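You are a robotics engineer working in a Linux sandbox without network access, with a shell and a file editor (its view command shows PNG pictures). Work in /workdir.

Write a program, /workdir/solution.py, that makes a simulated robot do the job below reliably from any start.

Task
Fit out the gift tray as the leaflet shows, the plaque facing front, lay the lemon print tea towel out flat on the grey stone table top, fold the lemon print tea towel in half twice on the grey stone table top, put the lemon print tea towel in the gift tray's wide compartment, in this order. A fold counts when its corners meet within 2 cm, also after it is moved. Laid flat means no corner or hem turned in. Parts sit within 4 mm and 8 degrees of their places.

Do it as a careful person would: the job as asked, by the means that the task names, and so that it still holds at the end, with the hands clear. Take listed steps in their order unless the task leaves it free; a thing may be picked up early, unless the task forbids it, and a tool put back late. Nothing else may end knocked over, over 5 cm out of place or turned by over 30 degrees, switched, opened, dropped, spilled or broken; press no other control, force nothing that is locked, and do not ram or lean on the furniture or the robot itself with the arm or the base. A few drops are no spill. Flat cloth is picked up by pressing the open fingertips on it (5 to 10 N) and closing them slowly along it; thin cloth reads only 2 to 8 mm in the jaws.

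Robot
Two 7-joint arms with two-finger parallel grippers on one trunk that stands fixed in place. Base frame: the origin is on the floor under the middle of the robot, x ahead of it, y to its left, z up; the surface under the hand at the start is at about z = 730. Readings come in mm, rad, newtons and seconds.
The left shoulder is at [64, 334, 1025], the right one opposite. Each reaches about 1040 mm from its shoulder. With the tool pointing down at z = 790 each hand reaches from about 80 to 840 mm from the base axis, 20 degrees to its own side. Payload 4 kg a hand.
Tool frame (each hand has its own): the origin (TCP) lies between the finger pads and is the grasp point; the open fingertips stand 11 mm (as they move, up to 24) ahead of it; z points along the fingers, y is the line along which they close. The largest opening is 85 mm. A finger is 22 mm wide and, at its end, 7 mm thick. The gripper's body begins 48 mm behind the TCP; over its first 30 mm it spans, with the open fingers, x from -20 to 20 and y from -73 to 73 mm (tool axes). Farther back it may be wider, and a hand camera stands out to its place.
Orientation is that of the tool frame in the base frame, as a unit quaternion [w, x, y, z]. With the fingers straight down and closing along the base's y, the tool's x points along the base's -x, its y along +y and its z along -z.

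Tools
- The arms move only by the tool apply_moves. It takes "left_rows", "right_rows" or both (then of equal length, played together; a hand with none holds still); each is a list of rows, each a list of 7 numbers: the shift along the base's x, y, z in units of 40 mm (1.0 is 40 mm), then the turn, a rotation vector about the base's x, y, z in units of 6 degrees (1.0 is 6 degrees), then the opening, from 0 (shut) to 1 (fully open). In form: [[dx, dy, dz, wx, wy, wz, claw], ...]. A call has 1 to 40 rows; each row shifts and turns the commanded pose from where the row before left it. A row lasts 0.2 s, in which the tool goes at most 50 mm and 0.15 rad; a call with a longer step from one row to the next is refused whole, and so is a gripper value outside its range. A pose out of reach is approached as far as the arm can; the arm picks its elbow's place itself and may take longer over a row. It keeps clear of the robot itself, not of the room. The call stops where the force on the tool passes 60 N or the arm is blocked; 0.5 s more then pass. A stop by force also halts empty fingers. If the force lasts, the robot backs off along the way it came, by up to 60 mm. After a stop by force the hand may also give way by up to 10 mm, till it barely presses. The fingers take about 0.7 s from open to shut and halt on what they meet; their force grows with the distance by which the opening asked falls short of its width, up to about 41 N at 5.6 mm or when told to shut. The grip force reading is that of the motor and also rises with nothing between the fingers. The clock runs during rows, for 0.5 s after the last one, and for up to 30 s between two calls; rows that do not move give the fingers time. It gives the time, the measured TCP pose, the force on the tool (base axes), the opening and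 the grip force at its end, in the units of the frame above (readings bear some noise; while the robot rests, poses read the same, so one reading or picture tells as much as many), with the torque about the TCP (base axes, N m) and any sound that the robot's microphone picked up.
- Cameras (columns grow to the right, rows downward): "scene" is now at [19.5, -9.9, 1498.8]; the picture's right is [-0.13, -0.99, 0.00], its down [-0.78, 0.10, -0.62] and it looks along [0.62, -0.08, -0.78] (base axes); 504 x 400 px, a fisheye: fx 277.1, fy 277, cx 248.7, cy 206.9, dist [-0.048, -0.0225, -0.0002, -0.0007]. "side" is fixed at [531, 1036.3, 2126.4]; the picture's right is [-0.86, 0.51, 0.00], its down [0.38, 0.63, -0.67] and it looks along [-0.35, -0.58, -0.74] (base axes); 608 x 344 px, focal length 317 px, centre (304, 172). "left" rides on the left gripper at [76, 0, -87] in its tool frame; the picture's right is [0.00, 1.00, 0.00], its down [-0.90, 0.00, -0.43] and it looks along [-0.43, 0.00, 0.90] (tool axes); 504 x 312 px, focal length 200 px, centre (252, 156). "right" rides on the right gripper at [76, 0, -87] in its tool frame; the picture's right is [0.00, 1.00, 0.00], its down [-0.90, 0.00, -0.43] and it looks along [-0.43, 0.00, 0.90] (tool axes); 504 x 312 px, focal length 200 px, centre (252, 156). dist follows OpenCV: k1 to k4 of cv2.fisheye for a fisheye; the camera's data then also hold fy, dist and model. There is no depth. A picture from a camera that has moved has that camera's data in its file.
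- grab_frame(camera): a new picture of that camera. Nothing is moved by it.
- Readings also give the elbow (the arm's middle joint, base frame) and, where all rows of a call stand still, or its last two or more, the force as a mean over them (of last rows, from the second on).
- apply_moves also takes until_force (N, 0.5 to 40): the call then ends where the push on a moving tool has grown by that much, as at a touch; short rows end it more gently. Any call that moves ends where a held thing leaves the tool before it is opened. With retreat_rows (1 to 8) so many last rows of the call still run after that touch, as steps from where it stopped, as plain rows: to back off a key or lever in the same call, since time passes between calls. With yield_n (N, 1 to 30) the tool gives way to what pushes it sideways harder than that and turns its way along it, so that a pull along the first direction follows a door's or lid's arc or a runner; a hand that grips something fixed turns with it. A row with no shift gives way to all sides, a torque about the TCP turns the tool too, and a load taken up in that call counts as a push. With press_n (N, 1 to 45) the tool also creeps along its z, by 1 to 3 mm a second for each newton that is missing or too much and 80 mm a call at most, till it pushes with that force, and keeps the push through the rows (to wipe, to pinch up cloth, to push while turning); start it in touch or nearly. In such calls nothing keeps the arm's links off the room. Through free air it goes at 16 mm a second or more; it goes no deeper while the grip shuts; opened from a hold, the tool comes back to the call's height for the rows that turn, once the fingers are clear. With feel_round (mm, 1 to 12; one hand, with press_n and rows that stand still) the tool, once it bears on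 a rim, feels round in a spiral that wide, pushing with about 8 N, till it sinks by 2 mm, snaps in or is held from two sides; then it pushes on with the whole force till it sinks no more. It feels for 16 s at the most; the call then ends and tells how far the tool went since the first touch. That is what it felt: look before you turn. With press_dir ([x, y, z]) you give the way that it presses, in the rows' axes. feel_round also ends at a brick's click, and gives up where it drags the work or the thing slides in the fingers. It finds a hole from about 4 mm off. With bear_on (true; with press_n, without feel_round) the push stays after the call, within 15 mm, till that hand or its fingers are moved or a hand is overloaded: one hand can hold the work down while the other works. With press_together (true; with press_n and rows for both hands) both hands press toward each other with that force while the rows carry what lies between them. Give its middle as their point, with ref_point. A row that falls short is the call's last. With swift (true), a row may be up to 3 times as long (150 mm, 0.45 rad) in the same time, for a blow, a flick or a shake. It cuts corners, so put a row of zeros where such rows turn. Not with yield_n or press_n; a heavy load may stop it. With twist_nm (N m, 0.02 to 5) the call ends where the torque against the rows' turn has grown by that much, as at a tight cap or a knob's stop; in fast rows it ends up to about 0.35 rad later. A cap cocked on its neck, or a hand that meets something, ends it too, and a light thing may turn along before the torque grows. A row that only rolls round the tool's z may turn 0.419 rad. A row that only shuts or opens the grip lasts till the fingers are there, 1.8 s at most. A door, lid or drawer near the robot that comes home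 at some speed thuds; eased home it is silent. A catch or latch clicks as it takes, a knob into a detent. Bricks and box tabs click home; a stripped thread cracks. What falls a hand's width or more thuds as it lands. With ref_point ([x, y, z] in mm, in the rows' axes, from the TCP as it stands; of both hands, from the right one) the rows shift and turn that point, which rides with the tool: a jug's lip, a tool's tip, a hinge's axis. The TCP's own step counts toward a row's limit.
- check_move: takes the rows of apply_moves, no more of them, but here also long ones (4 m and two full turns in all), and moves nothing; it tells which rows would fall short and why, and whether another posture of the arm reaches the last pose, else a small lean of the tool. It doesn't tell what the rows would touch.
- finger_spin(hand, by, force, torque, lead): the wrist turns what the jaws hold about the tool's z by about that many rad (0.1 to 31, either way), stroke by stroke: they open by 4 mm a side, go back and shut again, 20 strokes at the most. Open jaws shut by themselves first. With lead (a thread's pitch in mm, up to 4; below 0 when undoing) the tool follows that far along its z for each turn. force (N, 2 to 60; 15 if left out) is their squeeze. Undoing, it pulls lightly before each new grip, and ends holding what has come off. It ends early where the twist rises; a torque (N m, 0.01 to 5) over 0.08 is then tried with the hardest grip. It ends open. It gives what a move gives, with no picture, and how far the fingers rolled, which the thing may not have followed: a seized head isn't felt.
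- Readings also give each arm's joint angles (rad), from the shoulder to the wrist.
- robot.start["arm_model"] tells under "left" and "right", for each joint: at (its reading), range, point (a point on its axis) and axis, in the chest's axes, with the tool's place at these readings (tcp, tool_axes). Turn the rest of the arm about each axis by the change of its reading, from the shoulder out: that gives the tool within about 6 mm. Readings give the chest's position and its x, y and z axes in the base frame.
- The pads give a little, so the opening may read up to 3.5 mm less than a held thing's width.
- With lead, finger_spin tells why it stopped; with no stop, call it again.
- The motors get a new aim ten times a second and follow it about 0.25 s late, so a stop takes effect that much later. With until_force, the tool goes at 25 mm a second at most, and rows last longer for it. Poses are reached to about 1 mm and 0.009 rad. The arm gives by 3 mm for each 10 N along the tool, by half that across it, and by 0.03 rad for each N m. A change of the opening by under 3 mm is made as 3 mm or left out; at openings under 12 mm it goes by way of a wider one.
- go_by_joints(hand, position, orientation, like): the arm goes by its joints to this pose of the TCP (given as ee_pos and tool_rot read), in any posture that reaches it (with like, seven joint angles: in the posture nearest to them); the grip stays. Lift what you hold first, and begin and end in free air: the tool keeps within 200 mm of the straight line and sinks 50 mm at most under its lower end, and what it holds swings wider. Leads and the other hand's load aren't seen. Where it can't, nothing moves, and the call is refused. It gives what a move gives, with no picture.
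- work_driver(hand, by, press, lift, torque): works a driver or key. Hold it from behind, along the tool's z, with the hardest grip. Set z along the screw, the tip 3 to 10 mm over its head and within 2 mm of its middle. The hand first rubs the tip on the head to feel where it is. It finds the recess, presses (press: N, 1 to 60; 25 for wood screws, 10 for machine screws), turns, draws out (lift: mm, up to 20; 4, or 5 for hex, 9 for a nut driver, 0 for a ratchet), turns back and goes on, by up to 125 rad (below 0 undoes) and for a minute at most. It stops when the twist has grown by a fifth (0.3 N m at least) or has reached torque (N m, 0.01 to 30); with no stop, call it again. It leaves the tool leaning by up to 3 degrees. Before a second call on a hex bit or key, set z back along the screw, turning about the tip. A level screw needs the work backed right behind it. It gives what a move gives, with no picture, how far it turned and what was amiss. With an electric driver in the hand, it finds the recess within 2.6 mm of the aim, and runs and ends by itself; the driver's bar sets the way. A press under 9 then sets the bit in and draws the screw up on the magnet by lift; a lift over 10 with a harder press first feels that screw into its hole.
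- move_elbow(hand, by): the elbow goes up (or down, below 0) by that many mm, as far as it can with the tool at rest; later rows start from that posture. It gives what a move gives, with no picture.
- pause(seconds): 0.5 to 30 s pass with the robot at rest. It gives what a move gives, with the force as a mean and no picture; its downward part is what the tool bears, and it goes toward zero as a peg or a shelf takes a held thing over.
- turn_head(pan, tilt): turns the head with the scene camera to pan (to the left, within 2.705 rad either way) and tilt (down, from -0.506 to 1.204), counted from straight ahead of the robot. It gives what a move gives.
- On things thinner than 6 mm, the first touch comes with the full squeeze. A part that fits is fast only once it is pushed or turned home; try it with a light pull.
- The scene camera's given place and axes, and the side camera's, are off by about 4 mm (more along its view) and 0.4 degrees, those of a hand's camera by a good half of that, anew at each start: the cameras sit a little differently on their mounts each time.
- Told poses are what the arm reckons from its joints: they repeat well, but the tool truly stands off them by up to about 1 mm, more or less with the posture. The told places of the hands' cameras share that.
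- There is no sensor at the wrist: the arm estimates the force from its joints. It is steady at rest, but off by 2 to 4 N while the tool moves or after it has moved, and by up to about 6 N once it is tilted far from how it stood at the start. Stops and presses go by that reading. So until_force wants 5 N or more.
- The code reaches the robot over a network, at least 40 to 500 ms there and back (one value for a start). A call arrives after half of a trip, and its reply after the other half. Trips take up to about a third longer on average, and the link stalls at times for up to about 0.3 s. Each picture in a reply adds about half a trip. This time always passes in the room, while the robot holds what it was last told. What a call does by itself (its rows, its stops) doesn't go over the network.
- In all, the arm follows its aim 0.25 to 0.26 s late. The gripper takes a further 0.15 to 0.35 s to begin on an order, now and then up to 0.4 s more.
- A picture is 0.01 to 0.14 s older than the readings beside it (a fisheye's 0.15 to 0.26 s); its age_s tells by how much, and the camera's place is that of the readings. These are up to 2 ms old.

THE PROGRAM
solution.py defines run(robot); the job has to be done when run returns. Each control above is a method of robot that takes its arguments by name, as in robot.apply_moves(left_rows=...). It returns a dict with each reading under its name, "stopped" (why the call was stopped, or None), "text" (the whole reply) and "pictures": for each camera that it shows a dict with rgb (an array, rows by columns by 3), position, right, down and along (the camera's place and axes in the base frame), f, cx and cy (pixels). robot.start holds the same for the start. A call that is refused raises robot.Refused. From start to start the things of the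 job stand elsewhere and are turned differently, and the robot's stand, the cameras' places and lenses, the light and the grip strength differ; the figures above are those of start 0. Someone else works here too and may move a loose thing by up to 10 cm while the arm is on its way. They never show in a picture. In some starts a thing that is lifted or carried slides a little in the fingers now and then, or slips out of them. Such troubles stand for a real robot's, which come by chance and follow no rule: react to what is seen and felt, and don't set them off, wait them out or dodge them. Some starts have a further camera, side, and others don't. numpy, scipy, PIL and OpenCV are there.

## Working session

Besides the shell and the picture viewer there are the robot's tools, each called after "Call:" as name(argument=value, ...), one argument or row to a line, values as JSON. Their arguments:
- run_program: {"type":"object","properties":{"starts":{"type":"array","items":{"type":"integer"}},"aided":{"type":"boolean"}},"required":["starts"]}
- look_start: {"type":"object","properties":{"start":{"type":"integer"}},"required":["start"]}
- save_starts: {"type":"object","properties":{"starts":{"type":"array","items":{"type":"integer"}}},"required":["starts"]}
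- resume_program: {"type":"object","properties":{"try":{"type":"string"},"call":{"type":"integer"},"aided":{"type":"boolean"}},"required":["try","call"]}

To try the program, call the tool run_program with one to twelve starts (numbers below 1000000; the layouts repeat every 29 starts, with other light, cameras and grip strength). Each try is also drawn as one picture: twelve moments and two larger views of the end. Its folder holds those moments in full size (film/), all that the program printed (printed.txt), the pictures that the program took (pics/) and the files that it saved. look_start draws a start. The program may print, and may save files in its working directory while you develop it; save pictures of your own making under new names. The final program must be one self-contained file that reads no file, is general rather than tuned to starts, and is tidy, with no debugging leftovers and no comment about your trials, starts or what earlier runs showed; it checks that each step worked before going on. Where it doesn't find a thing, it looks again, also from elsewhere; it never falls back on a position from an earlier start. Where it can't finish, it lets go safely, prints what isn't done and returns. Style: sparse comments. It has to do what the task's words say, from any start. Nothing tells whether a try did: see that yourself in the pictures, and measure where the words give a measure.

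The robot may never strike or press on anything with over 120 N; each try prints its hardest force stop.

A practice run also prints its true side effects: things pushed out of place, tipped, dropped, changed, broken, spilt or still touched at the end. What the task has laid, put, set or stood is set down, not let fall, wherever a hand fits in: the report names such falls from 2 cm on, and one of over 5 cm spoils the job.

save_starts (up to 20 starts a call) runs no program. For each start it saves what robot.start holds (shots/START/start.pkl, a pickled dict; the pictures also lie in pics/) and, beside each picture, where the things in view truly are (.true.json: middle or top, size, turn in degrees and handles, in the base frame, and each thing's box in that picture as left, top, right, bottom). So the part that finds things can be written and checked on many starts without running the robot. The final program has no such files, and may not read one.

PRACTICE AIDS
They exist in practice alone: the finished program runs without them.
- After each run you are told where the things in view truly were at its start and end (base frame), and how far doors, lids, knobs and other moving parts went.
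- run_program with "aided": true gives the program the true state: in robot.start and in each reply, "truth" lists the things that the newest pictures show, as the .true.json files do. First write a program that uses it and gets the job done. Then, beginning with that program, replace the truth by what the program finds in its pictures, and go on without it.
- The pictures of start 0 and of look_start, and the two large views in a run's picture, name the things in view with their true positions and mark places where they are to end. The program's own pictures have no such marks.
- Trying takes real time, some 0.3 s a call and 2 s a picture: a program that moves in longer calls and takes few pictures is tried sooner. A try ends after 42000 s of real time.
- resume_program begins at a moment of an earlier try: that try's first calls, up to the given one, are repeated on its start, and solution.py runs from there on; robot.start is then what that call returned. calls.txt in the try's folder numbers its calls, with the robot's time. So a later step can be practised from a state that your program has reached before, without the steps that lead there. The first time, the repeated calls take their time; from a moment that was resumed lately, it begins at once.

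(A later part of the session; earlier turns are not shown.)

```bash
cd /workdir && cat src/a_rig.py src/b_cam.py src/c_arm.py src/d_motion.py
```

```text
from contextlib import suppress

import numpy as np
import cv2
from scipy import ndimage
from scipy.optimize import least_squares, minimize
from scipy.spatial.transform import Rotation

HANDS = ("left", "right")
JAW = 85.0
CAMERA_AT = np.array([76.0, 0.0, -87.0])
UP = np.array([0.0, 0.0, 1.0])


class Trouble(Exception):
    pass


class Slipped(Trouble):
    pass


class Lost(Trouble):
    pass


def other(h):
    return HANDS[h == "left"]


def unit(v):
    v = np.asarray(v, float)
    return v / np.maximum(np.linalg.norm(v, axis=-1, keepdims=True), 1e-9)


def norm(v):
    return float(np.linalg.norm(v))


def wrap(a):
    return (a + 180.0) % 360.0 - 180.0


def heading(v):
    return float(np.degrees(np.arctan2(v[1], v[0])))


def direction(yaw):
    return np.array([np.cos(np.radians(yaw)), np.sin(np.radians(yaw)), 0.0])


def at(p, z):
    return np.array([p[0], p[1], z], float)


def turn(axis, degrees):
    return Rotation.from_rotvec(unit(axis) * np.radians(degrees)).as_matrix()


def rotvec(R):
    return Rotation.from_matrix(R).as_rotvec()


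def tool(yaw, pitch=0.0, roll=0.0):
    """Fingers down, camera side toward yaw; pitch swings the fingertips toward the camera side."""
    down = np.diag([1.0, -1.0, -1.0])
    return turn(UP, yaw) @ turn([0, 1, 0], -pitch) @ turn([1, 0, 0], roll) @ down


class Rig:
    """The robot, with its newest readings and the poses that were last commanded."""

    def __init__(self, robot):
        self.robot = robot
        self.now = dict(robot.start)
        self.aim = {h: self.pose(h) for h in HANDS}
        self.claw = {h: float(np.clip(self.width(h) / JAW, 0, 1)) for h in HANDS}

    def call(self, name, **args):
        reply = getattr(self.robot, name)(**args)
        self.now.update(reply)
        self.reply = reply
        return reply

    def pos(self, h):
        return np.array(self.now[h + "_ee_pos"], float)

    def rot(self, h):
        w, x, y, z = self.now[h + "_tool_rot"]
        return Rotation.from_quat([x, y, z, w]).as_matrix()

    def pose(self, h):
        return self.pos(h), self.rot(h)

    def width(self, h):
        return float(self.now[h + "_gripper_width"])

    def force(self, h):
        return np.array(self.now[h + "_contact_force"], float)

    def joints(self, h):
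        return np.array(self.now[h + "_joint angles"], float)

    def play(self, tracks, **options):
        """Plays equally long lists of (position, rotation, claw), one entry a row."""
        n = len(next(iter(tracks.values())))
        for i in range(0, n, 40):
            rows = {}
            for h, track in tracks.items():
                p0, R0 = self.aim[h]
                rows[h + "_rows"] = []
                for p, R, claw in track[i:i + 40]:
                    row = [*((p - p0) / 40), *(np.degrees(rotvec(R @ R0.T)) / 6), np.clip(claw, 0, 1)]
                    rows[h + "_rows"].append([round(float(v), 5) for v in row])
                    p0, R0 = p, R
                self.aim[h], self.claw[h] = (p0, R0), claw
            reply = self.call("apply_moves", **rows, **options)
            stopped = reply["stopped"] or ("out of reach" if "out of reach" in reply["text"] else None)
            if stopped or "press_n" in options or "yield_n" in options:
                for h in tracks:
                    self.aim[h] = self.pose(h)
            if stopped and "left the tool" in stopped:
                raise Slipped("a thing slips out of the fingers")
            if stopped:
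                return stopped
        return None

    def move(self, goals, step=45.0, swing=8.0, **options):
        """Moves one or both hands through equally many waypoints (position, rotation[, claw])."""
        tracks = {h: [] for h in goals}
        last = {h: (*self.aim[h], self.claw[h]) for h in goals}
        for k in range(len(next(iter(goals.values())))):
            legs, n = {}, 1
            for h, way in goals.items():
                p0, R0, c0 = last[h]
                p = p0 if way[k][0] is None else np.asarray(way[k][0], float)
                R = R0 if way[k][1] is None else way[k][1]
                c = way[k][2] if len(way[k]) > 2 else c0
                w = rotvec(R @ R0.T)
                n = max(n, int(np.ceil(norm(p - p0) / step)), int(np.ceil(np.degrees(norm(w)) / swing)))
                legs[h], last[h] = (p0, R0, p, w, c), (p, R, c)
            for h, (p0, R0, p, w, c) in legs.items():
                for t in np.arange(1, n + 1) / n:
                    tracks[h].append((p0 + t * (p - p0), Rotation.from_rotvec(t * w).as_matrix() @ R0, c))
        return self.play(tracks, **options)

    def go(self, h, p=None, R=None, claw=None, **options):
        return self.move({h: [(p, R, self.claw[h] if claw is None else claw)]}, **options)

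    def grip(self, hands, opening, rows=1, **options):
        hands = [hands] if isinstance(hands, str) else hands
        return self.play({h: [(*self.aim[h], c) for c in np.linspace(self.claw[h], opening / JAW, rows + 1)[1:]]
                          for h in hands}, **options)

    def frame(self, camera):
        return self.call("grab_frame", camera=camera)["pictures"][camera]


def project(pic, points):
    """Pixels of base-frame points; far outside the picture for those behind the camera."""
    d = np.asarray(points, float) - pic["position"]
    x, y, z = d @ pic["right"], d @ pic["down"], d @ pic["along"]
    if pic.get("model") == "fisheye":
        r = np.hypot(x, y) + 1e-9
        t = np.arctan2(r, z)
        k = pic["dist"]
        s = t * (1 + k[0] * t ** 2 + k[1] * t ** 4 + k[2] * t ** 6 + k[3] * t ** 8) / r
        seen = t < 1.05
    else:
        s = 1 / np.maximum(z, 1e-3)
        seen = z > 5
    uv = np.stack([pic["cx"] + pic["f"] * s * x, pic["cy"] + pic.get("fy", pic["f"]) * s * y], -1) - 0.5
    return np.where(seen[..., None], uv, -1e4)


def rays(pic, uv):
    uv = np.asarray(uv, float) + 0.5
    x, y = (uv[..., 0] - pic["cx"]) / pic["f"], (uv[..., 1] - pic["cy"]) / pic.get("fy", pic["f"])
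    if pic.get("model") == "fisheye":
        r = np.hypot(x, y) + 1e-9
        k, t = pic["dist"], r
        for _ in range(12):
            t = np.minimum(r / (1 + k[0] * t ** 2 + k[1] * t ** 4 + k[2] * t ** 6 + k[3] * t ** 8), 1.4)
        x, y = x * np.tan(t) / r, y * np.tan(t) / r
    return x[..., None] * pic["right"] + y[..., None] * pic["down"] + pic["along"]


def on_level(pic, uv, z):
    """Where the rays through these pixels meet the level z."""
    d = rays(pic, uv)
    return pic["position"] + d * ((z - pic["position"][2]) / np.minimum(d[..., 2], -1e-3))[..., None]


UPPER_ARM, FOREARM, HAND_LENGTH = 421.0, 314.0, 310.0


class Place:
    """A frame: an origin, a heading, and how far its z is tilted toward that heading."""

    def __init__(self, origin, yaw, tilt=0.0, R=None):
        self.origin = np.array(origin, float)
        self.R = Rotation.from_euler("ZY", [yaw, tilt], degrees=True).as_matrix() if R is None else R
        self.yaw = float(wrap(heading(self.R[:, 1]) - 90))
        self.tilt = float(np.degrees(np.arccos(np.clip(self.R[2, 2], -1, 1))))

    def inner(self, point, yaw=0.0):
        return Place(self.out(point), self.yaw + yaw)

    def moved(self, change):
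        """Shifted along and turned about the base's axes (mm, degrees)."""
        return Place(self.origin + change[:3], 0, R=cv2.Rodrigues(np.radians(change[3:]))[0] @ self.R)

    def out(self, points):
        return np.asarray(points, float) @ self.R.T + self.origin

    def into(self, points):
        return (np.asarray(points, float) - self.origin) @ self.R


def box(place, low, high):
    """Signed distance to a box given in a frame."""
    middle, half = (np.add(low, high)) / 2, (np.subtract(high, low)) / 2

    def distance(points):
        d = np.abs(place.into(points) - middle) - half
        return np.linalg.norm(np.maximum(d, 0), axis=-1) + np.minimum(d.max(-1), 0)
    return distance


def easel(place, low, high, lean):
    """A box whose face toward -y leans back."""
    block, normal = box(place, low, high), turn([1, 0, 0], -lean) @ [0, -1, 0]
    return lambda points: np.maximum(block(points), (place.into(points) - [0, low[1], 0]) @ normal)


def post(foot, radius, height):
    """Signed distance to an upright cylinder."""
    def distance(points):
        d = points - foot
        d = np.stack([np.hypot(d[..., 0], d[..., 1]) - radius, d[..., 2] - height], -1)
        return np.linalg.norm(np.maximum(d, 0), axis=-1) + np.minimum(d.max(-1), 0)
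    return distance


def spheres(middles, radii):
    """Signed distance to a set of spheres."""
    return lambda points: (np.linalg.norm(points[..., None, :] - middles, axis=-1) - radii).min(-1)


def tip_ahead(opening):
    return 11 + 13.5 * np.sqrt(max(1 - (opening / JAW) ** 2.2, 0))


def hand_balls(opening):
    """Spheres (x, y, z, radius) that cover a hand, in its tool frame."""
    w, tip = opening / 2, tip_ahead(opening)
    half = [(x, w + 3.5, tip - z, 3.5) for x in (-7.5, 0, 7.5) for z in (3.5, 11, 19)]
    half += [(x, w + 7, tip - 30, 7) for x in (-6, 6)] + [(x, w + 10, tip - 45, 12) for x in (-7, 7)]
    knuckle = 52 + opening * 0.11
    half += [(x, (w + 10 + knuckle) / 2, tip - 60, 12) for x in (-8, 8)]
    half += [(x, y, z, 12) for x in (-8, 8) for y in (knuckle, 30) for z in (-60, -78)] + [(58, 26, -160, 20)]
    balls = half + [(x, -y, z, r) for x, y, z, r in half]
    balls += [(0, 0, -66, 18), (0, 0, -105, 39), (0, 0, -135, 40), (78, 0, -100, 22), (55, 0, -115, 18)]
    return np.array(balls + [(0, 0, z, 48) for z in (-170, -205, -240, -275, -310)])


def split(R):
    """The yaw of the camera side and the lean, as a level rotation vector."""
    axis = np.cross(-UP, R[:, 2])
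    lean = unit(axis) * np.arctan2(norm(axis), -R[2, 2])
    return heading(Rotation.from_rotvec(-lean).apply(R[:, 0])), lean


def joined(yaw, lean):
    return Rotation.from_rotvec(lean).as_matrix() @ tool(yaw)


class Arm:
    """What one arm can reach with its elbow up."""

    def __init__(self, hand, start):
        points = np.array(start["arm_model"][hand]["point"]) + start["chest position"]
        self.hand, self.shoulder = hand, at(points[0], points[1][2])

    def azimuth(self, p):
        return heading(p - self.shoulder)

    def elbow(self, wrist):
        line = wrist - self.shoulder
        d = np.clip(np.linalg.norm(line, axis=-1, keepdims=True), 120, UPPER_ARM + FOREARM - 0.1)
        along = (d * d + UPPER_ARM ** 2 - FOREARM ** 2) / (2 * d)
        line = unit(line)
        return self.shoulder + along * line + np.sqrt(UPPER_ARM ** 2 - along ** 2) * unit(UP - line * line[..., 2:])

    def strain(self, p, R):
        """0 for an easy pose; from 1 on, a joint is too near its end. Takes arrays of poses too."""
        angle = lambda a, b: np.degrees(np.arccos(np.clip((a * b).sum(-1), -1, 1)))
        wrist = p - HAND_LENGTH * R[..., 2]
        out = wrist - self.shoulder
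        fore, side = unit(wrist - self.elbow(wrist)), unit(np.cross(UP, out))
        hinge = unit(np.cross(fore, R[..., 2]) + 0.1 * side)
        hinge = hinge * np.where((hinge * side).sum(-1, keepdims=True) > 0, 1, -1)
        d, radius = np.linalg.norm(out, axis=-1), np.linalg.norm(out[..., :2], axis=-1)
        return np.max([0 * d, (d - 685) / 35, (315 - d) / 45, (220 - radius) / 70, (angle(fore, R[..., 2]) - 95) / 14,
                       (angle(-hinge, R[..., 1]) - 135) / 28, (angle(hinge, side) - 55) / 35], axis=0)

    def balls(self, p, R, opening):
        hand = hand_balls(opening)
        wrist = p - HAND_LENGTH * R[:, 2]
        elbow = self.elbow(wrist)
        links = np.vstack([np.linspace(wrist, elbow, 6)[1:], np.linspace(elbow, self.shoulder, 7)[1:]])
        return np.vstack([hand[:, :3] @ R.T + p, links]), np.r_[hand[:, 3], np.full(len(links), 55.0)]

    def eased(self, point, R, ahead=0.0, axis=None, most=76):
        """The pose that puts a point this far ahead of the TCP in its place, leant from R no more than is needed."""
        axis = direction(self.azimuth(point) - 90) if axis is None else axis
        leans = np.arange(-most, most + 1, 2.0)
        Rs = Rotation.from_rotvec(np.radians(leans)[:, None] * axis).as_matrix() @ R
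        ps = point - ahead * Rs[..., 2]
        k = np.argmin(np.maximum(self.strain(ps, Rs), 0.5) + np.abs(leans) / 2000)
        return ps[k], Rs[k]

    def bend(self, p, R):
        """Above 0 where the hand is bent down from the forearm."""
        wrist = p - HAND_LENGTH * R[:, 2]
        return np.cross(unit(wrist - self.elbow(wrist)), R[:, 2]) @ direction(self.azimuth(wrist) + 90)

    def between(self, a, b):
        """Poses between a and b that keep the wrist off the shoulder, and its joints off their ends."""
        ends = []
        for p, R in (a, b):
            wrist = p - HAND_LENGTH * R[:, 2]
            yaw, lean = split(turn(UP, -self.azimuth(wrist)) @ R)
            ends.append(np.r_[wrist[:2] - self.shoulder[:2], p[2], lean[:2], yaw, min(norm((wrist - self.shoulder)[:2]), 360)])
        poses = self.through(ends)
        if len({self.bend(*pose) > 0 for pose in [a, b] + poses}) > 1:
            upright = np.array([1, 1, 1, 0, 1, 1, 1])
            poses = self.through([ends[0], ends[0] * upright, ends[1] * upright, ends[1]])
        return poses

    def through(self, states):
        """Poses through states of wrist x and y, height, sideways and forward lean, yaw, and least radius of the wrist."""
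        poses = []
        for a, b in zip(states, states[1:]):
            n = int(max(norm((b - a)[:3]) / 10, norm((b - a)[3:5]) / 0.03, abs(b - a)[5] / 2)) + 1
            for x, y, z, sideways, forward, yaw, least in np.linspace(a, b, n, endpoint=False):
                R = turn(UP, heading((x, y))) @ joined(yaw, (sideways, forward, 0))
                wrist = self.shoulder + unit((x, y, 0)) * max(np.hypot(x, y), least)
                poses.append((at(wrist + HAND_LENGTH * R[:, 2], z), R))
        return poses[1:]


class Mover(Rig):
    """Moves that mind the arms' reach and the room."""

    def __init__(self, robot):
        super().__init__(robot)
        self.arm = {h: Arm(h, robot.start) for h in HANDS}
        self.table = None
        self.solids = {}
        self.load = {}

    def floor(self):
        return self.table.origin[2]

    def room(self, points, only=None):
        """How far these points of the table lie from the named things, or from all and the table's front edge."""
        gaps = [distance(points) for name in only or self.solids if name != "arm" for distance in self.solids.get(name, [])]
        return np.min(gaps + [self.table.into(points)[..., 0] + 1000 * bool(only)], axis=0)

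    def clearance(self, h, p, R, opening, skip=(), load=None):
        points, radii = self.arm[h].balls(p, R, opening)
        if load is not None:
            points, radii = np.vstack([points, load @ R.T + p]), np.r_[radii, np.zeros(len(load))]
        gaps = [(distance(points) - radii).min() for name, group in self.solids.items() if name not in skip
                for distance in group]
        return min(gaps, default=100.0)

    def apart(self, poses):
        (a, ra), (b, rb) = (self.arm[h].balls(*poses[h], 50) for h in HANDS)
        return float((np.linalg.norm(a[:, None] - b[None], axis=-1) - ra[:, None] - rb[None]).min())

    def cost(self, h, p, R, opening, skip=(), rises=(0,), room=12.0):
        """Infinite for a pose out of reach or in collision; small for an easy one with room around it."""
        strain = max(self.arm[h].strain(p + rise * UP, R) for rise in rises)
        if strain >= 1:
            return np.inf
        gap = min(self.clearance(h, p + rise * UP, R, opening, skip) for rise in rises)
        return np.inf if gap < 1 else strain ** 2 + 3 * max(0, 1 - gap / room) ** 2

    def there(self, h, p, R, mm=6.0, degrees=3.0):
        return norm(self.pos(h) - p) < mm and np.degrees(norm(rotvec(R @ self.rot(h).T))) < degrees

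    def raise_elbow(self, h, slack=60.0):
        p, R = self.pose(h)
        top = self.arm[h].elbow(p - HAND_LENGTH * R[:, 2])
        elbow = np.array(self.now[h + "_elbow"])
        if norm(top - elbow) > slack:
            self.call("move_elbow", hand=h, by=float(max(top[2] - elbow[2], 0) + 10))

    def unwind(self, h):
        """Brings a wrist that has rolled over back to its usual side."""
        joints = self.joints(h)
        if abs(joints[4]) < 1.9:
            return
        u, v, z = self.table.into(self.pos(h))
        self.aim[h] = self.pose(h)
        self.move({h: [(self.table.out([u, v, max(z, 200)]), None), (self.table.out([min(u, 300), max(v, -250), max(z, 200)]), None)]})
        p = self.table.out([200, 250 if h == "left" else -120, 300])
        R = tool(self.arm[h].azimuth(p))
        x, y, z, w = Rotation.from_matrix(R).as_quat()
        try:
            self.call("go_by_joints", hand=h, position=p.tolist(), orientation=[w, x, y, z], like=list(self.robot.start[h + "_joint angles"]))
        except self.robot.Refused:
            raise Trouble(f"the {h} wrist cannot be turned back") from None
        self.aim[h] = self.pose(h)

    def route(self, h, p, R, height):
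        p0, R0 = self.aim[h]
        a, b = (at(p0, max(p0[2], height)), R0), (at(p, max(p[2], height)), R)
        fine, kept = self.arm[h].between(a, b) + [b], [a]
        for pose, (q, S) in zip(fine, fine[1:]):
            if norm(q - kept[-1][0]) > 44 or np.degrees(norm(rotvec(S @ kept[-1][1].T))) > 7.9:
                kept.append(pose)
        return [a] + [self.dodged(h, *pose) for pose in kept[1:]] + [b, (np.asarray(p, float), R)]

    def dodged(self, h, p, R):
        """A pose on the way, shifted off the wall and the leaflet as far as is needed."""
        low = [name for name in self.solids if name not in ("room", "leaflet")]
        for shift in sorted(((u, v, 0) for u in range(-120, 61, 20) for v in range(0, 221, 20)), key=norm):
            q = p + self.table.R @ shift
            if self.clearance(h, q, R, JAW, low, self.load.get(h)) > 18 and (not any(shift) or self.arm[h].strain(q, R) < 1):
                return q, R
        return p, R

    def stages(self, h, way):
        """The elbow drifts sideways as the hand turns, so near a wall the way is cut into short stages."""
        stages, turned = [[]], 0.0
        for (_, before, *_), pose in zip(way[:1] + way, way):
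            elbow = self.arm[h].elbow(pose[0] - HAND_LENGTH * pose[1][:, 2])
            turned += np.degrees(norm(rotvec(pose[1] @ before.T)))
            if turned > max(20, (self.room(elbow, ["room"]) - 60) / 1.5):
                stages, turned = stages + [[]], 0.0
            stages[-1].append(pose)
        return stages

    def travel(self, h, p, R, height=0.0, opening=None, step=45.0):
        """Goes to a pose by way of the given height."""
        for attempt in range(3):
            self.unwind(h)
            claw = self.claw[h] if opening is None else opening / JAW
            way = [(q, S, claw) for q, S in self.route(h, p, R, height)]
            for k, stage in enumerate(self.stages(h, [way[0][:2]] + way[1:])):
                if k:
                    self.raise_elbow(h, 25)
                stopped = self.move({h: stage}, step=step)
                if stopped:
                    break
            if self.there(h, p, R):
                return self.raise_elbow(h, 25 if self.room(np.array(self.now[h + "_elbow"]), ["room"]) < 170 else 60)
            self.aim[h] = self.pose(h)
            back = unit(at(self.arm[h].shoulder + [420, 0, 0] - self.pos(h), 0))
            self.go(h, self.pos(h) + 25 * back + [0, 0, 20 if self.pos(h)[2] < 1000 else -20])
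            self.raise_elbow(h)
        raise Trouble(f"the {h} hand does not get to {np.round(p)}")

    def touch(self, h, p, force=6.0):
        """Moves toward p till something is met; tells whether it was."""
        return bool(self.go(h, p, until_force=force))

    def view_pose(self, h, target, distance, yaws=None, pitch=15.0):
        """A pose whose camera has the target in the part of the picture that the fingers leave free."""
        arm, best = self.arm[h], (np.inf, None)
        base = arm.azimuth(target)
        for rank, yaw in enumerate(base + np.arange(-150, 151, 30) if yaws is None else yaws):
            for extra in (0, -15, 15, 30, 45):
                R = tool(yaw, pitch + extra)
                p = target - distance * (R @ unit([-0.22, 0, 1])) - R @ CAMERA_AT
                cost = self.cost(h, p, R, JAW, room=35) + abs(extra) / 25
                cost += np.degrees(norm(rotvec(R @ self.aim[h][1].T))) / 250 if yaws is None else rank / 10
                best = min(best, (cost, (p, R)), key=lambda b: b[0])
        if best[1] is None:
            raise Trouble(f"no view of {np.round(target)} for the {h} hand")
        return best[1]

    def look(self, h, target, distance, yaws=None, pitch=15.0):
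        p, R = self.view_pose(h, np.asarray(target, float), distance, yaws, pitch)
        self.travel(h, p, R, min(p[2], 880), None if h in self.load else JAW)
        return self.frame(h)

    def park(self, h, wide=20):
        arm = self.arm[h]
        u, v, z = self.table.into(at(arm.shoulder + 420 * direction(wide if h == "left" else -wide), 1080))
        p = self.table.out([u, max(v, -440), z])
        self.travel(h, p, tool(arm.azimuth(p)), 880)
```

```bash
cd /workdir && cat src/u_towel.py
```

```text
TIP = 23.0
PINCH = 46.0
SKEW = 26.0
DOWN = [0, 0, -1]
HOLDER = np.array([-27.6, 121.5, BOARD_TOP + 2])
SIDE = {"left": 1, "right": -1}


def aside(tip, neighbour):
    """The lean that takes a hand away from the other one where they work close together."""
    line = at(neighbour - tip, 0)
    return np.cross(unit(line), UP) * np.radians(np.clip((230 - norm(line)) / 6, 0, 20))


def farthest(way):
    return lambda cloth: cloth.nook(cloth.outline @ way)


class Hold:
    """A way to pinch the towel at a tip: the inner finger stays, the outer one draws the tip toward it."""

    def __init__(self, nook, way, cost, pose, yaw, point, opening):
        self.nook, self.cost, self.pose, self.yaw, self.opening = nook, cost, pose, yaw, opening
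        closing = direction(yaw + 90)
        self.slide = opening / 2 * np.clip(2 * closing @ nook.inward, -1, 1)
        self.grasp = point + self.slide * closing
        self.inset = (self.grasp - nook.tip) @ way
        self.quarter = -90 if closing @ nook.inward > 0 else 90


class Clother(Fitter):
    """Pinches, carries and lays down cloth."""

    bed = None
    opening, smooth, unslide = PINCH, 4, 1

    def slide_board(self, goal):
        """Slides the empty board to another place by the plaque's holder."""
        h, start = "left", self.board
        stops = [Place(start.origin + t * (goal.origin - start.origin), start.yaw + t * wrap(goal.yaw - start.yaw)) for t in np.linspace(0, 1, 4)]
        ways = [[(stop.out(HOLDER - TIP * R[:, 2]), stop.R @ R) for stop in stops]
                for R in (tool(side, pitch) for pitch in (0, -15, 15, -30, 30) for side in (0, 180))]
        way = min(ways, key=lambda way: max(0.5, *(self.arm[h].strain(*pose) for pose in way)))
        self.park("right")
        self.travel(h, way[0][0] + 30 * UP, way[0][1], self.floor() + 130, 50)
        self.touch(h, way[0][0], 10)
        self.grip(h, 0)
        if self.width(h) > 12:
            self.move({h: [(p + self.aim[h][0] - way[0][0], R) for p, R in way[1:]]}, step=14, swing=3)
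        self.release(h)
        self.park(h, 55)

    def shift_board(self, goal):
        for attempt in range(3):
            self.find_board(self.board.origin)
            if norm(self.board.origin - goal.origin) < 15 and abs(wrap(self.board.yaw - goal.yaw)) < 10:
                return
            try:
                self.slide_board(goal)
                self.set_board(goal)
            except Trouble:
                self.clear_hands()
        raise Trouble("the board does not slide")

    def choose_bed(self):
        """The strip of table where the spread towel has room, also to be drawn along, and both hands reach it best."""
        a, b = np.meshgrid(np.arange(-260, 261, 10.0), np.linspace(-LONG / 2, LONG / 2, 13), indexing="ij")
        best = (-np.inf,)
        for v in np.arange(-100, 201, 10.0):
            place = self.table.inner([240, v, 0])
            room = self.room(place.out(np.stack([a, b, 0 * a + 2], -1)), ("tray", "board", "leaflet")).min(1)
            last = a[np.argmax((room < 8) | (a[:, 0] > 235)), 0]
            far = place.out([last, LONG / 2, 0]) - self.arm["left"].shoulder
            score = min(room[a[:, 0] < 170].min(), 50) + last / 7 - abs(place.origin[1]) / 20 - max(norm(far[:2]) - 740, 0) / 3
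            best = max(best, (score, place.inner([last / 2 - 115, 0, 0]), last / 2 + 115), key=lambda o: o[0])
        self.bed, self.run_out = best[1:]

    def wait(self, h):
        """Holds a hand up beside the bed, over the table."""
        spot = self.bed.out([60, SIDE[h] * 340, 300])
        self.travel(h, *self.holding(h, spot, self.arm[h].azimuth(spot)), self.floor() + 200, JAW)

    def cloth_seen(self, h, target, distance, yaws, whole=True):
        """Looks at the towel from above; from further places too if the whole is wanted and some is not clear."""
        sheet = Sheet(self.table, (-40, -380), (620, 500), 1.5)
        allowed = (self.room(sheet.points + 2 * UP) > 0) | (self.table.into(sheet.points)[..., 0] < 1)
        pics, cloth = [], None
        for attempt in range(4):
            pics.append(unburnt(self.look(h, target, distance, yaws)))
            try:
                cloth = Cloth(sheet, *sheet.draw(pics, 3), allowed)
            except Trouble:
                target = self.bed.out([0, 220 * (-1) ** attempt, 0])
                continue
            rim = near(cloth.mask, 4) & (cloth.depth < 6)
            hidden = rim & (~cloth.seen | (sheet.glare(cloth.colour) > 1.17) & (attempt == 0))
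            if hidden.sum() < 25 or not whole:
                break
            target = self.bed.into(sheet.points[blobs(hidden)[0]].mean(0))
            target = self.bed.out(np.clip(target, [-110, -220, 0], [210, 160, 0]))
        if cloth is None:
            raise Trouble("the towel is not found")
        return cloth

    def view_bed(self, target=None, distance=440.0):
        self.wait("left")
        return self.cloth_seen("right", self.bed.origin if target is None else target, distance, self.bed.yaw + np.array([0, -15, 15]))

    def holding(self, h, tip, yaw, lean=(0, 0, 0), level=False):
        """The pose with the fingertips at a point; level keeps both tips equally high."""
        R = joined(yaw, lean)
        p, R = self.arm[h].eased(tip, R, TIP, R[:, 1] if level else None, 50 if level else 76)
        if not level and tip[2] < self.floor() + 12:
            even = self.holding(h, tip, yaw, R[:, 1] * (R[:, 1] @ lean), True)
            if self.arm[h].strain(*even) < 0.8 and even[1][2, 0] > -0.5:
                return even
        low = p[2] + TIP * R[2, 2] - 11 * abs(R[2, 0]) - 7 * abs(R[2, 1]) - self.floor()
        return p + max(0, -low) * UP, R

    def tip(self, h):
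        p, R = self.aim[h]
        return p + TIP * R[:, 2]

    def yaw(self, h):
        return split(self.aim[h][1])[0]

    def pinch_cost(self, h, tip, yaw, opening=PINCH, lean=(0, 0, 0)):
        p, R = self.holding(h, at(tip, self.floor()), yaw, lean, True)
        if R[2, 0] < -0.5:
            return np.inf, (p, R)
        return self.cost(h, p, R, opening, room=15) + 3 * (1 + R[2, 2]), (p, R)

    def pinch(self, h, pose, opening=PINCH, slide=0.0, force=7.0):
        """Pinches the cloth under this pose, sliding along the jaws' line; gives the thickness between the jaws."""
        p, R = pose
        self.travel(h, p + 28 * UP, R, self.floor() + 130, opening)
        self.touch(h, p - 14 * UP)
        p, shift = at(p, self.aim[h][0][2]), -slide * R[:, 1]
        rows = [(p + min(1.3 * t, 1) * shift, R, (1 - t) * opening / JAW) for t in np.linspace(0, 1, 6)]
        self.play({h: rows + rows[-1:] * 2}, press_n=force, press_dir=DOWN)
        return self.width(h)

    def let_go(self, hands, opening=PINCH, slides=None):
        """Opens at the table and lifts clear; with slides, it strokes the pinched ridges out as it opens."""
        even = [h for h in hands if slides and self.smooth and abs(self.aim[h][1][2, 1]) < 0.05]
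        if even:
            rows = {h: [(self.aim[h][0] + slid * self.unslide * slides[h] * self.aim[h][1][:, 1], self.aim[h][1], t * opening / JAW)
                        for t, slid in zip((0, 0, 0, 0.33, 0.67, 1, 1, 1), (0, 0, 0, 0, 0.2, 0.5, 0.8, 1))] for h in even}
            self.play(rows, press_n=self.smooth, press_dir=DOWN)
        if len(even) < len(hands):
            self.grip([h for h in hands if h not in even], opening, rows=2)
        self.move({h: [(self.aim[h][0] + rise * UP, None) for rise in (15, 90)] for h in hands}, step=25)

    def posed(self, ways):
        if len(ways) == 1:
            return {h: [self.holding(h, *stop) for stop in way] for h, way in ways.items()}
        return {h: [self.holding(h, tip, yaw, aside(tip, far)) for (tip, yaw), (far, _) in zip(ways[h], ways[other(h)])]
                for h in HANDS}

    def carry(self, ways, step=30.0, **options):
        """Moves fingertips that hold cloth through lists of (point, yaw)."""
        stopped = self.move(self.posed(ways), step=step, **options)
        if min(self.width(h) for h in ways) < 0.4:
            raise Slipped("the towel slips out of the fingers")
        if stopped and not options:
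            raise Trouble("the arms do not get through with the towel: " + stopped)
        return stopped

    def way_cost(self, ways):
        poses = self.posed(ways)
        cost = max(self.cost(h, p, R, 10, room=15) + 1 + R[2, 2] for h in ways for p, R in poses[h])
        if len(ways) > 1 and cost < np.inf:
            gap = min(self.apart(dict(zip(ways, pair))) for pair in zip(*poses.values()))
            cost += np.inf if gap < 25 else max(0, 1 - gap / 60)
        return cost

    def swing(self, h, p, yaw, q, wanted):
        """The turn from one yaw at p toward another at q that the wrist can make."""
        here, there = self.arm[h].azimuth(p), self.arm[h].azimuth(q)
        return np.clip(wrap(wanted - there), -140, 140) - wrap(yaw - here) + there - here

    def drape(self, start, end, hang):
        """(ahead, height) for fingertips that draw what hangs under them over the table till it lies."""
        drag = end - start - hang
        if drag < 0:
            return [(start + 5, hang + 22), (start + 55, hang - 22), (end, 60 - drag)]
        return [(start + 5, hang + 22), (start + 0.8 * drag + 8, hang - 22), (end - 0.5 * hang, 0.48 * hang),
                (end - 40, 32), (end - 12, 14), (end, 5)]

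    def put_down(self):
        """Sets down on the bed whatever cloth a hand still holds."""
        for h in HANDS:
            self.aim[h] = self.pose(h)
        holding = [h for h in HANDS if 0.4 < self.width(h) < 20]
        for h in HANDS:
            if h not in holding:
                self.wait(h)
        if holding:
            span = min(norm(self.tip("left") - self.tip("right")), 300) if len(holding) > 1 else 160
            spots = {h: self.bed.out([-30, SIDE[h] * span / 2, 30]) for h in holding}
            self.move(self.posed({h: [(at(spot, z), self.arm[h].azimuth(spot)) for z in (max(self.tip(h)[2], spot[2] + 150), spot[2])]
                                  for h, spot in spots.items()}), step=30)
            self.let_go(holding)


class Spreader(Clother):
    """Spreads the towel."""

    def holds(self, h, cloth, nook, way, opening=None, margin=2.0):
        """The ways for a hand to pinch at a tip, the best first; the jaws close between this hem's way and the diagonal."""
        opening, found = opening or self.opening, []
        inward = np.sign(np.cross(way, nook.inward)[2])
        for off in (0, -13, 13, -26, 26, 45, 64, -45, -64, 90):
            closing = heading(way) + inward * (SKEW + off)
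            point = cloth.room_for(nook, direction(closing), opening, margin)
            for yaw in (closing + 90, closing - 90) if point is not None else ():
                cost, pose = self.pinch_cost(h, point, yaw, opening)
                hold = Hold(nook, way, cost + abs(off) / 30 + norm(point - nook.tip) / 40, pose, yaw, point, opening)
                first = wrap(yaw - self.arm[h].azimuth(point))
                hold.cost += (first / 140) ** 4 + 1.5 * (hold.quarter * SIDE[h] < 0)
                found.append(hold)
        return sorted((hold for hold in found if hold.cost < np.inf), key=lambda hold: hold.cost)

    def take(self, h, hold, force=7.0):
        """Pinches; where the jaws hold too little it lets go again. Tells whether they hold."""
        if self.pinch(h, hold.pose, hold.opening, hold.slide, force) >= 1.5:
            return True
        self.let_go([h], hold.opening)
        return False

    def take_seen(self, h, target, choose, distance=320.0, yaws=None):
        """Looks, chooses a tip and pinches it, while the other hand may hold the towel."""
        misses = 0
        for attempt in range(4):
            self.solids["arm"] = [spheres(*self.arm[other(h)].balls(*self.pose(other(h)), 10))]
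            try:
                cloth = self.cloth_seen(h, target, distance, yaws, whole=False)
                nook = choose(cloth)
                hem = max((nook.onward, nook.back), key=lambda way: way @ (self.tip(other(h)) - nook.tip))
                holds = self.holds(h, cloth, nook, hem, self.opening + 7 * misses, 2 + 3 * misses)
            finally:
                del self.solids["arm"]
            if cloth.sheet.sample(ndimage.binary_erosion(cloth.seen, iterations=8), nook.tip) > 0.5:
                if not holds:
                    break
                if self.take(h, holds[0], 7 + 3 * (misses > 0)):
                    return holds[0]
                misses += 1
            target, distance, yaws = nook.tip + 30 * nook.inward, 320.0, None
        raise Trouble("no hold on a corner of the towel")

    def first_hold(self, cloth):
        """A corner if one shows, else a point of the outline far from the middle of the heap."""
        far = np.linalg.norm(cloth.outline - cloth.middle, axis=1)
        nooks = cloth.tips + [cloth.nook_at(k) for k in np.flatnonzero(abs(cloth.bend) < 25)[::12]]
        worths = [far[nook.index] / 60 + 2 * cloth.hemmed[nook.index] + 4 * nook.true for nook in nooks]
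        found = [(hold.cost - worths[k], hold) for k in np.argsort(worths)[::-1][:6] for way in (nooks[k].onward, nooks[k].back)
                 for hold in self.holds("right", cloth, nooks[k], way, *(() if nooks[k].true else (56, 5)))[:1]]
        if not found:
            raise Trouble("no hold on the towel")
        return min(found, key=lambda o: o[0])[1]

    def trail(self, hold, height):
        """Hangs the towel from the right hand and draws it to the right; gives the way to its lowest point."""
        a, b = self.bed.out([-60, 195, 0]), self.bed.out([50, -205, 0])
        p, yaw = self.tip("right"), hold.yaw
        swing = self.swing("right", p, yaw, b, heading(a - b) + hold.quarter)
        way = [(p, 260, 0), *[(a, 570, 0.5)] * 5, (a, 520, 0.5), (a + 0.3 * (b - a), 450, 0.6), (b, height, 1)]
        self.carry({"right": [(at(q, self.floor() + z), yaw + t * swing) for q, z, t in way]}, 36)
        return unit(a - b)

    def abreast(self, sense, span, path, holds):
        """The ways of both hands along a path over the bed, away from the robot (sense 1) or toward it."""
        ways = {}
        for h, hold in holds.items():
            points = [self.bed.out([sense * ahead, SIDE[h] * span / 2, height]) for ahead, height in path]
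            wanted = self.bed.yaw - SIDE[h] * (90 + sense * SKEW) + hold.quarter
            middle = self.arm[h].azimuth(self.bed.out([0, SIDE[h] * span / 2, 0]))
            turned = [middle + wrap(wanted - middle) - self.arm[h].azimuth(p) for p in points]
            ways[h] = [(p, self.arm[h].azimuth(p) + np.clip(t, -135, 135)) for p, t in zip(points, turned)]
        return ways

    def rising(self, starts, tops):
        """The ways from the pinches up to the hang; the hands never come farther apart than at either end."""
        ways = {}
        for h in HANDS:
            (p, yaw), (q, wanted) = starts[h], tops[h][0]
            swing = self.swing(h, p, yaw, q, wanted)
            ways[h] = [(at(p + t * (q - p), p[2] + rise * (q[2] - p[2])), yaw + t * swing)
                       for t, rise in ((0, 0.15), (0.3, 0.5), (0.65, 0.75), (0.92, 0.87), (0.98, 0.94), (1, 1))]
        return ways

    def lay(self, holds, length, hang, sense, end):
        """Lifts the towel by both holds, draws it taut between them and lays it down."""
        whole = length - sum(hold.inset for hold in holds.values())
        span, top = min(norm(at(self.tip("left") - self.tip("right"), 0)), whole), [(10 - self.run_out, hang + 50)]
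        self.carry(self.rising({h: (self.tip(h), self.yaw(h)) for h in HANDS}, self.abreast(sense, span, top, holds)))
        if self.carry(self.abreast(sense, whole + 4, top * 3, holds), 10, until_force=7):
            span = norm(self.tip("left") - self.tip("right")) - 5
        else:
            span = whole + 2
        self.carry(self.abreast(sense, span, self.drape(top[0][0], end, hang), holds))

    def open_up(self, cloth):
        """From a heap. The lowest point of the hanging towel is a corner, and hung from that, the opposite one is.
        Laid down by those two, the towel shows the others."""
        hold = self.first_hold(cloth)
        if not self.take("right", hold):
            return
        if not hold.nook.true:
            way = self.trail(hold, 170)
            self.carry({"right": [(at(self.tip("right"), self.floor() + 45), self.yaw("right"))]})
            self.let_go(["right"], 60)
            hold = self.take_seen("right", self.bed.out([-10, 30, 0]), farthest(way))
        way = self.trail(hold, 220)
        holds = {"left": self.take_seen("left", self.bed.out([-35, 90, 0]), farthest(way)), "right": hold}
        for hold in holds.values():
            hold.inset = (hold.grasp - hold.nook.tip) @ hold.nook.inward
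        self.lay(holds, np.hypot(LONG, SHORT), 255, -1, self.run_out - 50)
        inset, holds["left"].inset = holds["left"].inset, 0.8 * holds["left"].inset
        holds["right"] = self.next_corner(-0.5)
        if norm(holds["right"].nook.tip - self.tip("left")) + inset < (LONG + SHORT) / 2 - 15:
            self.lay(holds, SHORT, LONG - 25, -1, self.run_out - 40)
            holds["right"] = self.next_corner(0.6)
        self.shake_out(holds, 1)

    def next_corner(self, leftward):
        self.let_go(["right"], 60)
        choose = lambda cloth: cloth.best_tip(self.bed.into(cloth.outline) @ [1, leftward, 0])
        return self.take_seen("right", self.bed.out([30, 0, 0]), choose, 420, self.bed.yaw + np.array([0, 15, 30, 60]))

    def shake_out(self, holds, sense):
        self.lay(holds, LONG, SHORT - 25, sense, max(self.run_out - 70 - 12 * sense, SHORT / 2 - 35))
        self.let_go(HANDS, self.opening, {h: hold.slide for h, hold in holds.items()})

    def plans(self, cloth):
        """The ways to hang the towel from a long hem and lay it down anew, the best first."""
        found = []
        for side in cloth.sides():
            line = unit(side.last.tip - side.first.tip) @ self.bed.R[:, 1]
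            if abs(line) < 0.6 or side.length < SHORT + 40:
                continue
            sense = int(np.sign(line))
            ends = [(side.last, side.last.back), (side.first, side.first.onward)][::sense]
            options = [self.holds(h, cloth, *end) for h, end in zip(HANDS, ends)]
            if all(options):
                holds = {h: option[0] for h, option in zip(HANDS, options)}
                cost = sum(hold.cost for hold in holds.values()) / 4 - 6 * side.corners - min(side.length, LONG) / 30
                cost += sum(max(cloth.blunt(nook), 3) for nook, _ in ends if nook.true) / 3
                if self.apart({h: holds[h].pose for h in HANDS}) > 30:
                    found.append((cost, holds, sense))
        return sorted(found, key=lambda plan: plan[0])

    def lay_anew(self, holds, sense):
        if not self.take("right", holds["right"]):
            return
        if not self.take("left", holds["left"]):
            nook = holds["left"].nook
            nearest = lambda cloth: cloth.nook(-cloth.outline @ nook.inward - np.linalg.norm(cloth.outline - nook.tip, axis=1) / 2)
            holds["left"] = self.take_seen("left", nook.tip + 50 * nook.inward, nearest)
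        self.shake_out(holds, sense)

    def spread(self, tries=12):
        for attempt in range(tries):
            cloth = self.view_bed()
            if cloth.lies_flat():
                return cloth
            try:
                plans = self.plans(cloth)
                if plans:
                    self.lay_anew(*plans[0][1:])
                else:
                    self.open_up(cloth)
            except Trouble:
                self.put_down()
        raise Trouble("the towel does not come to lie flat")
```

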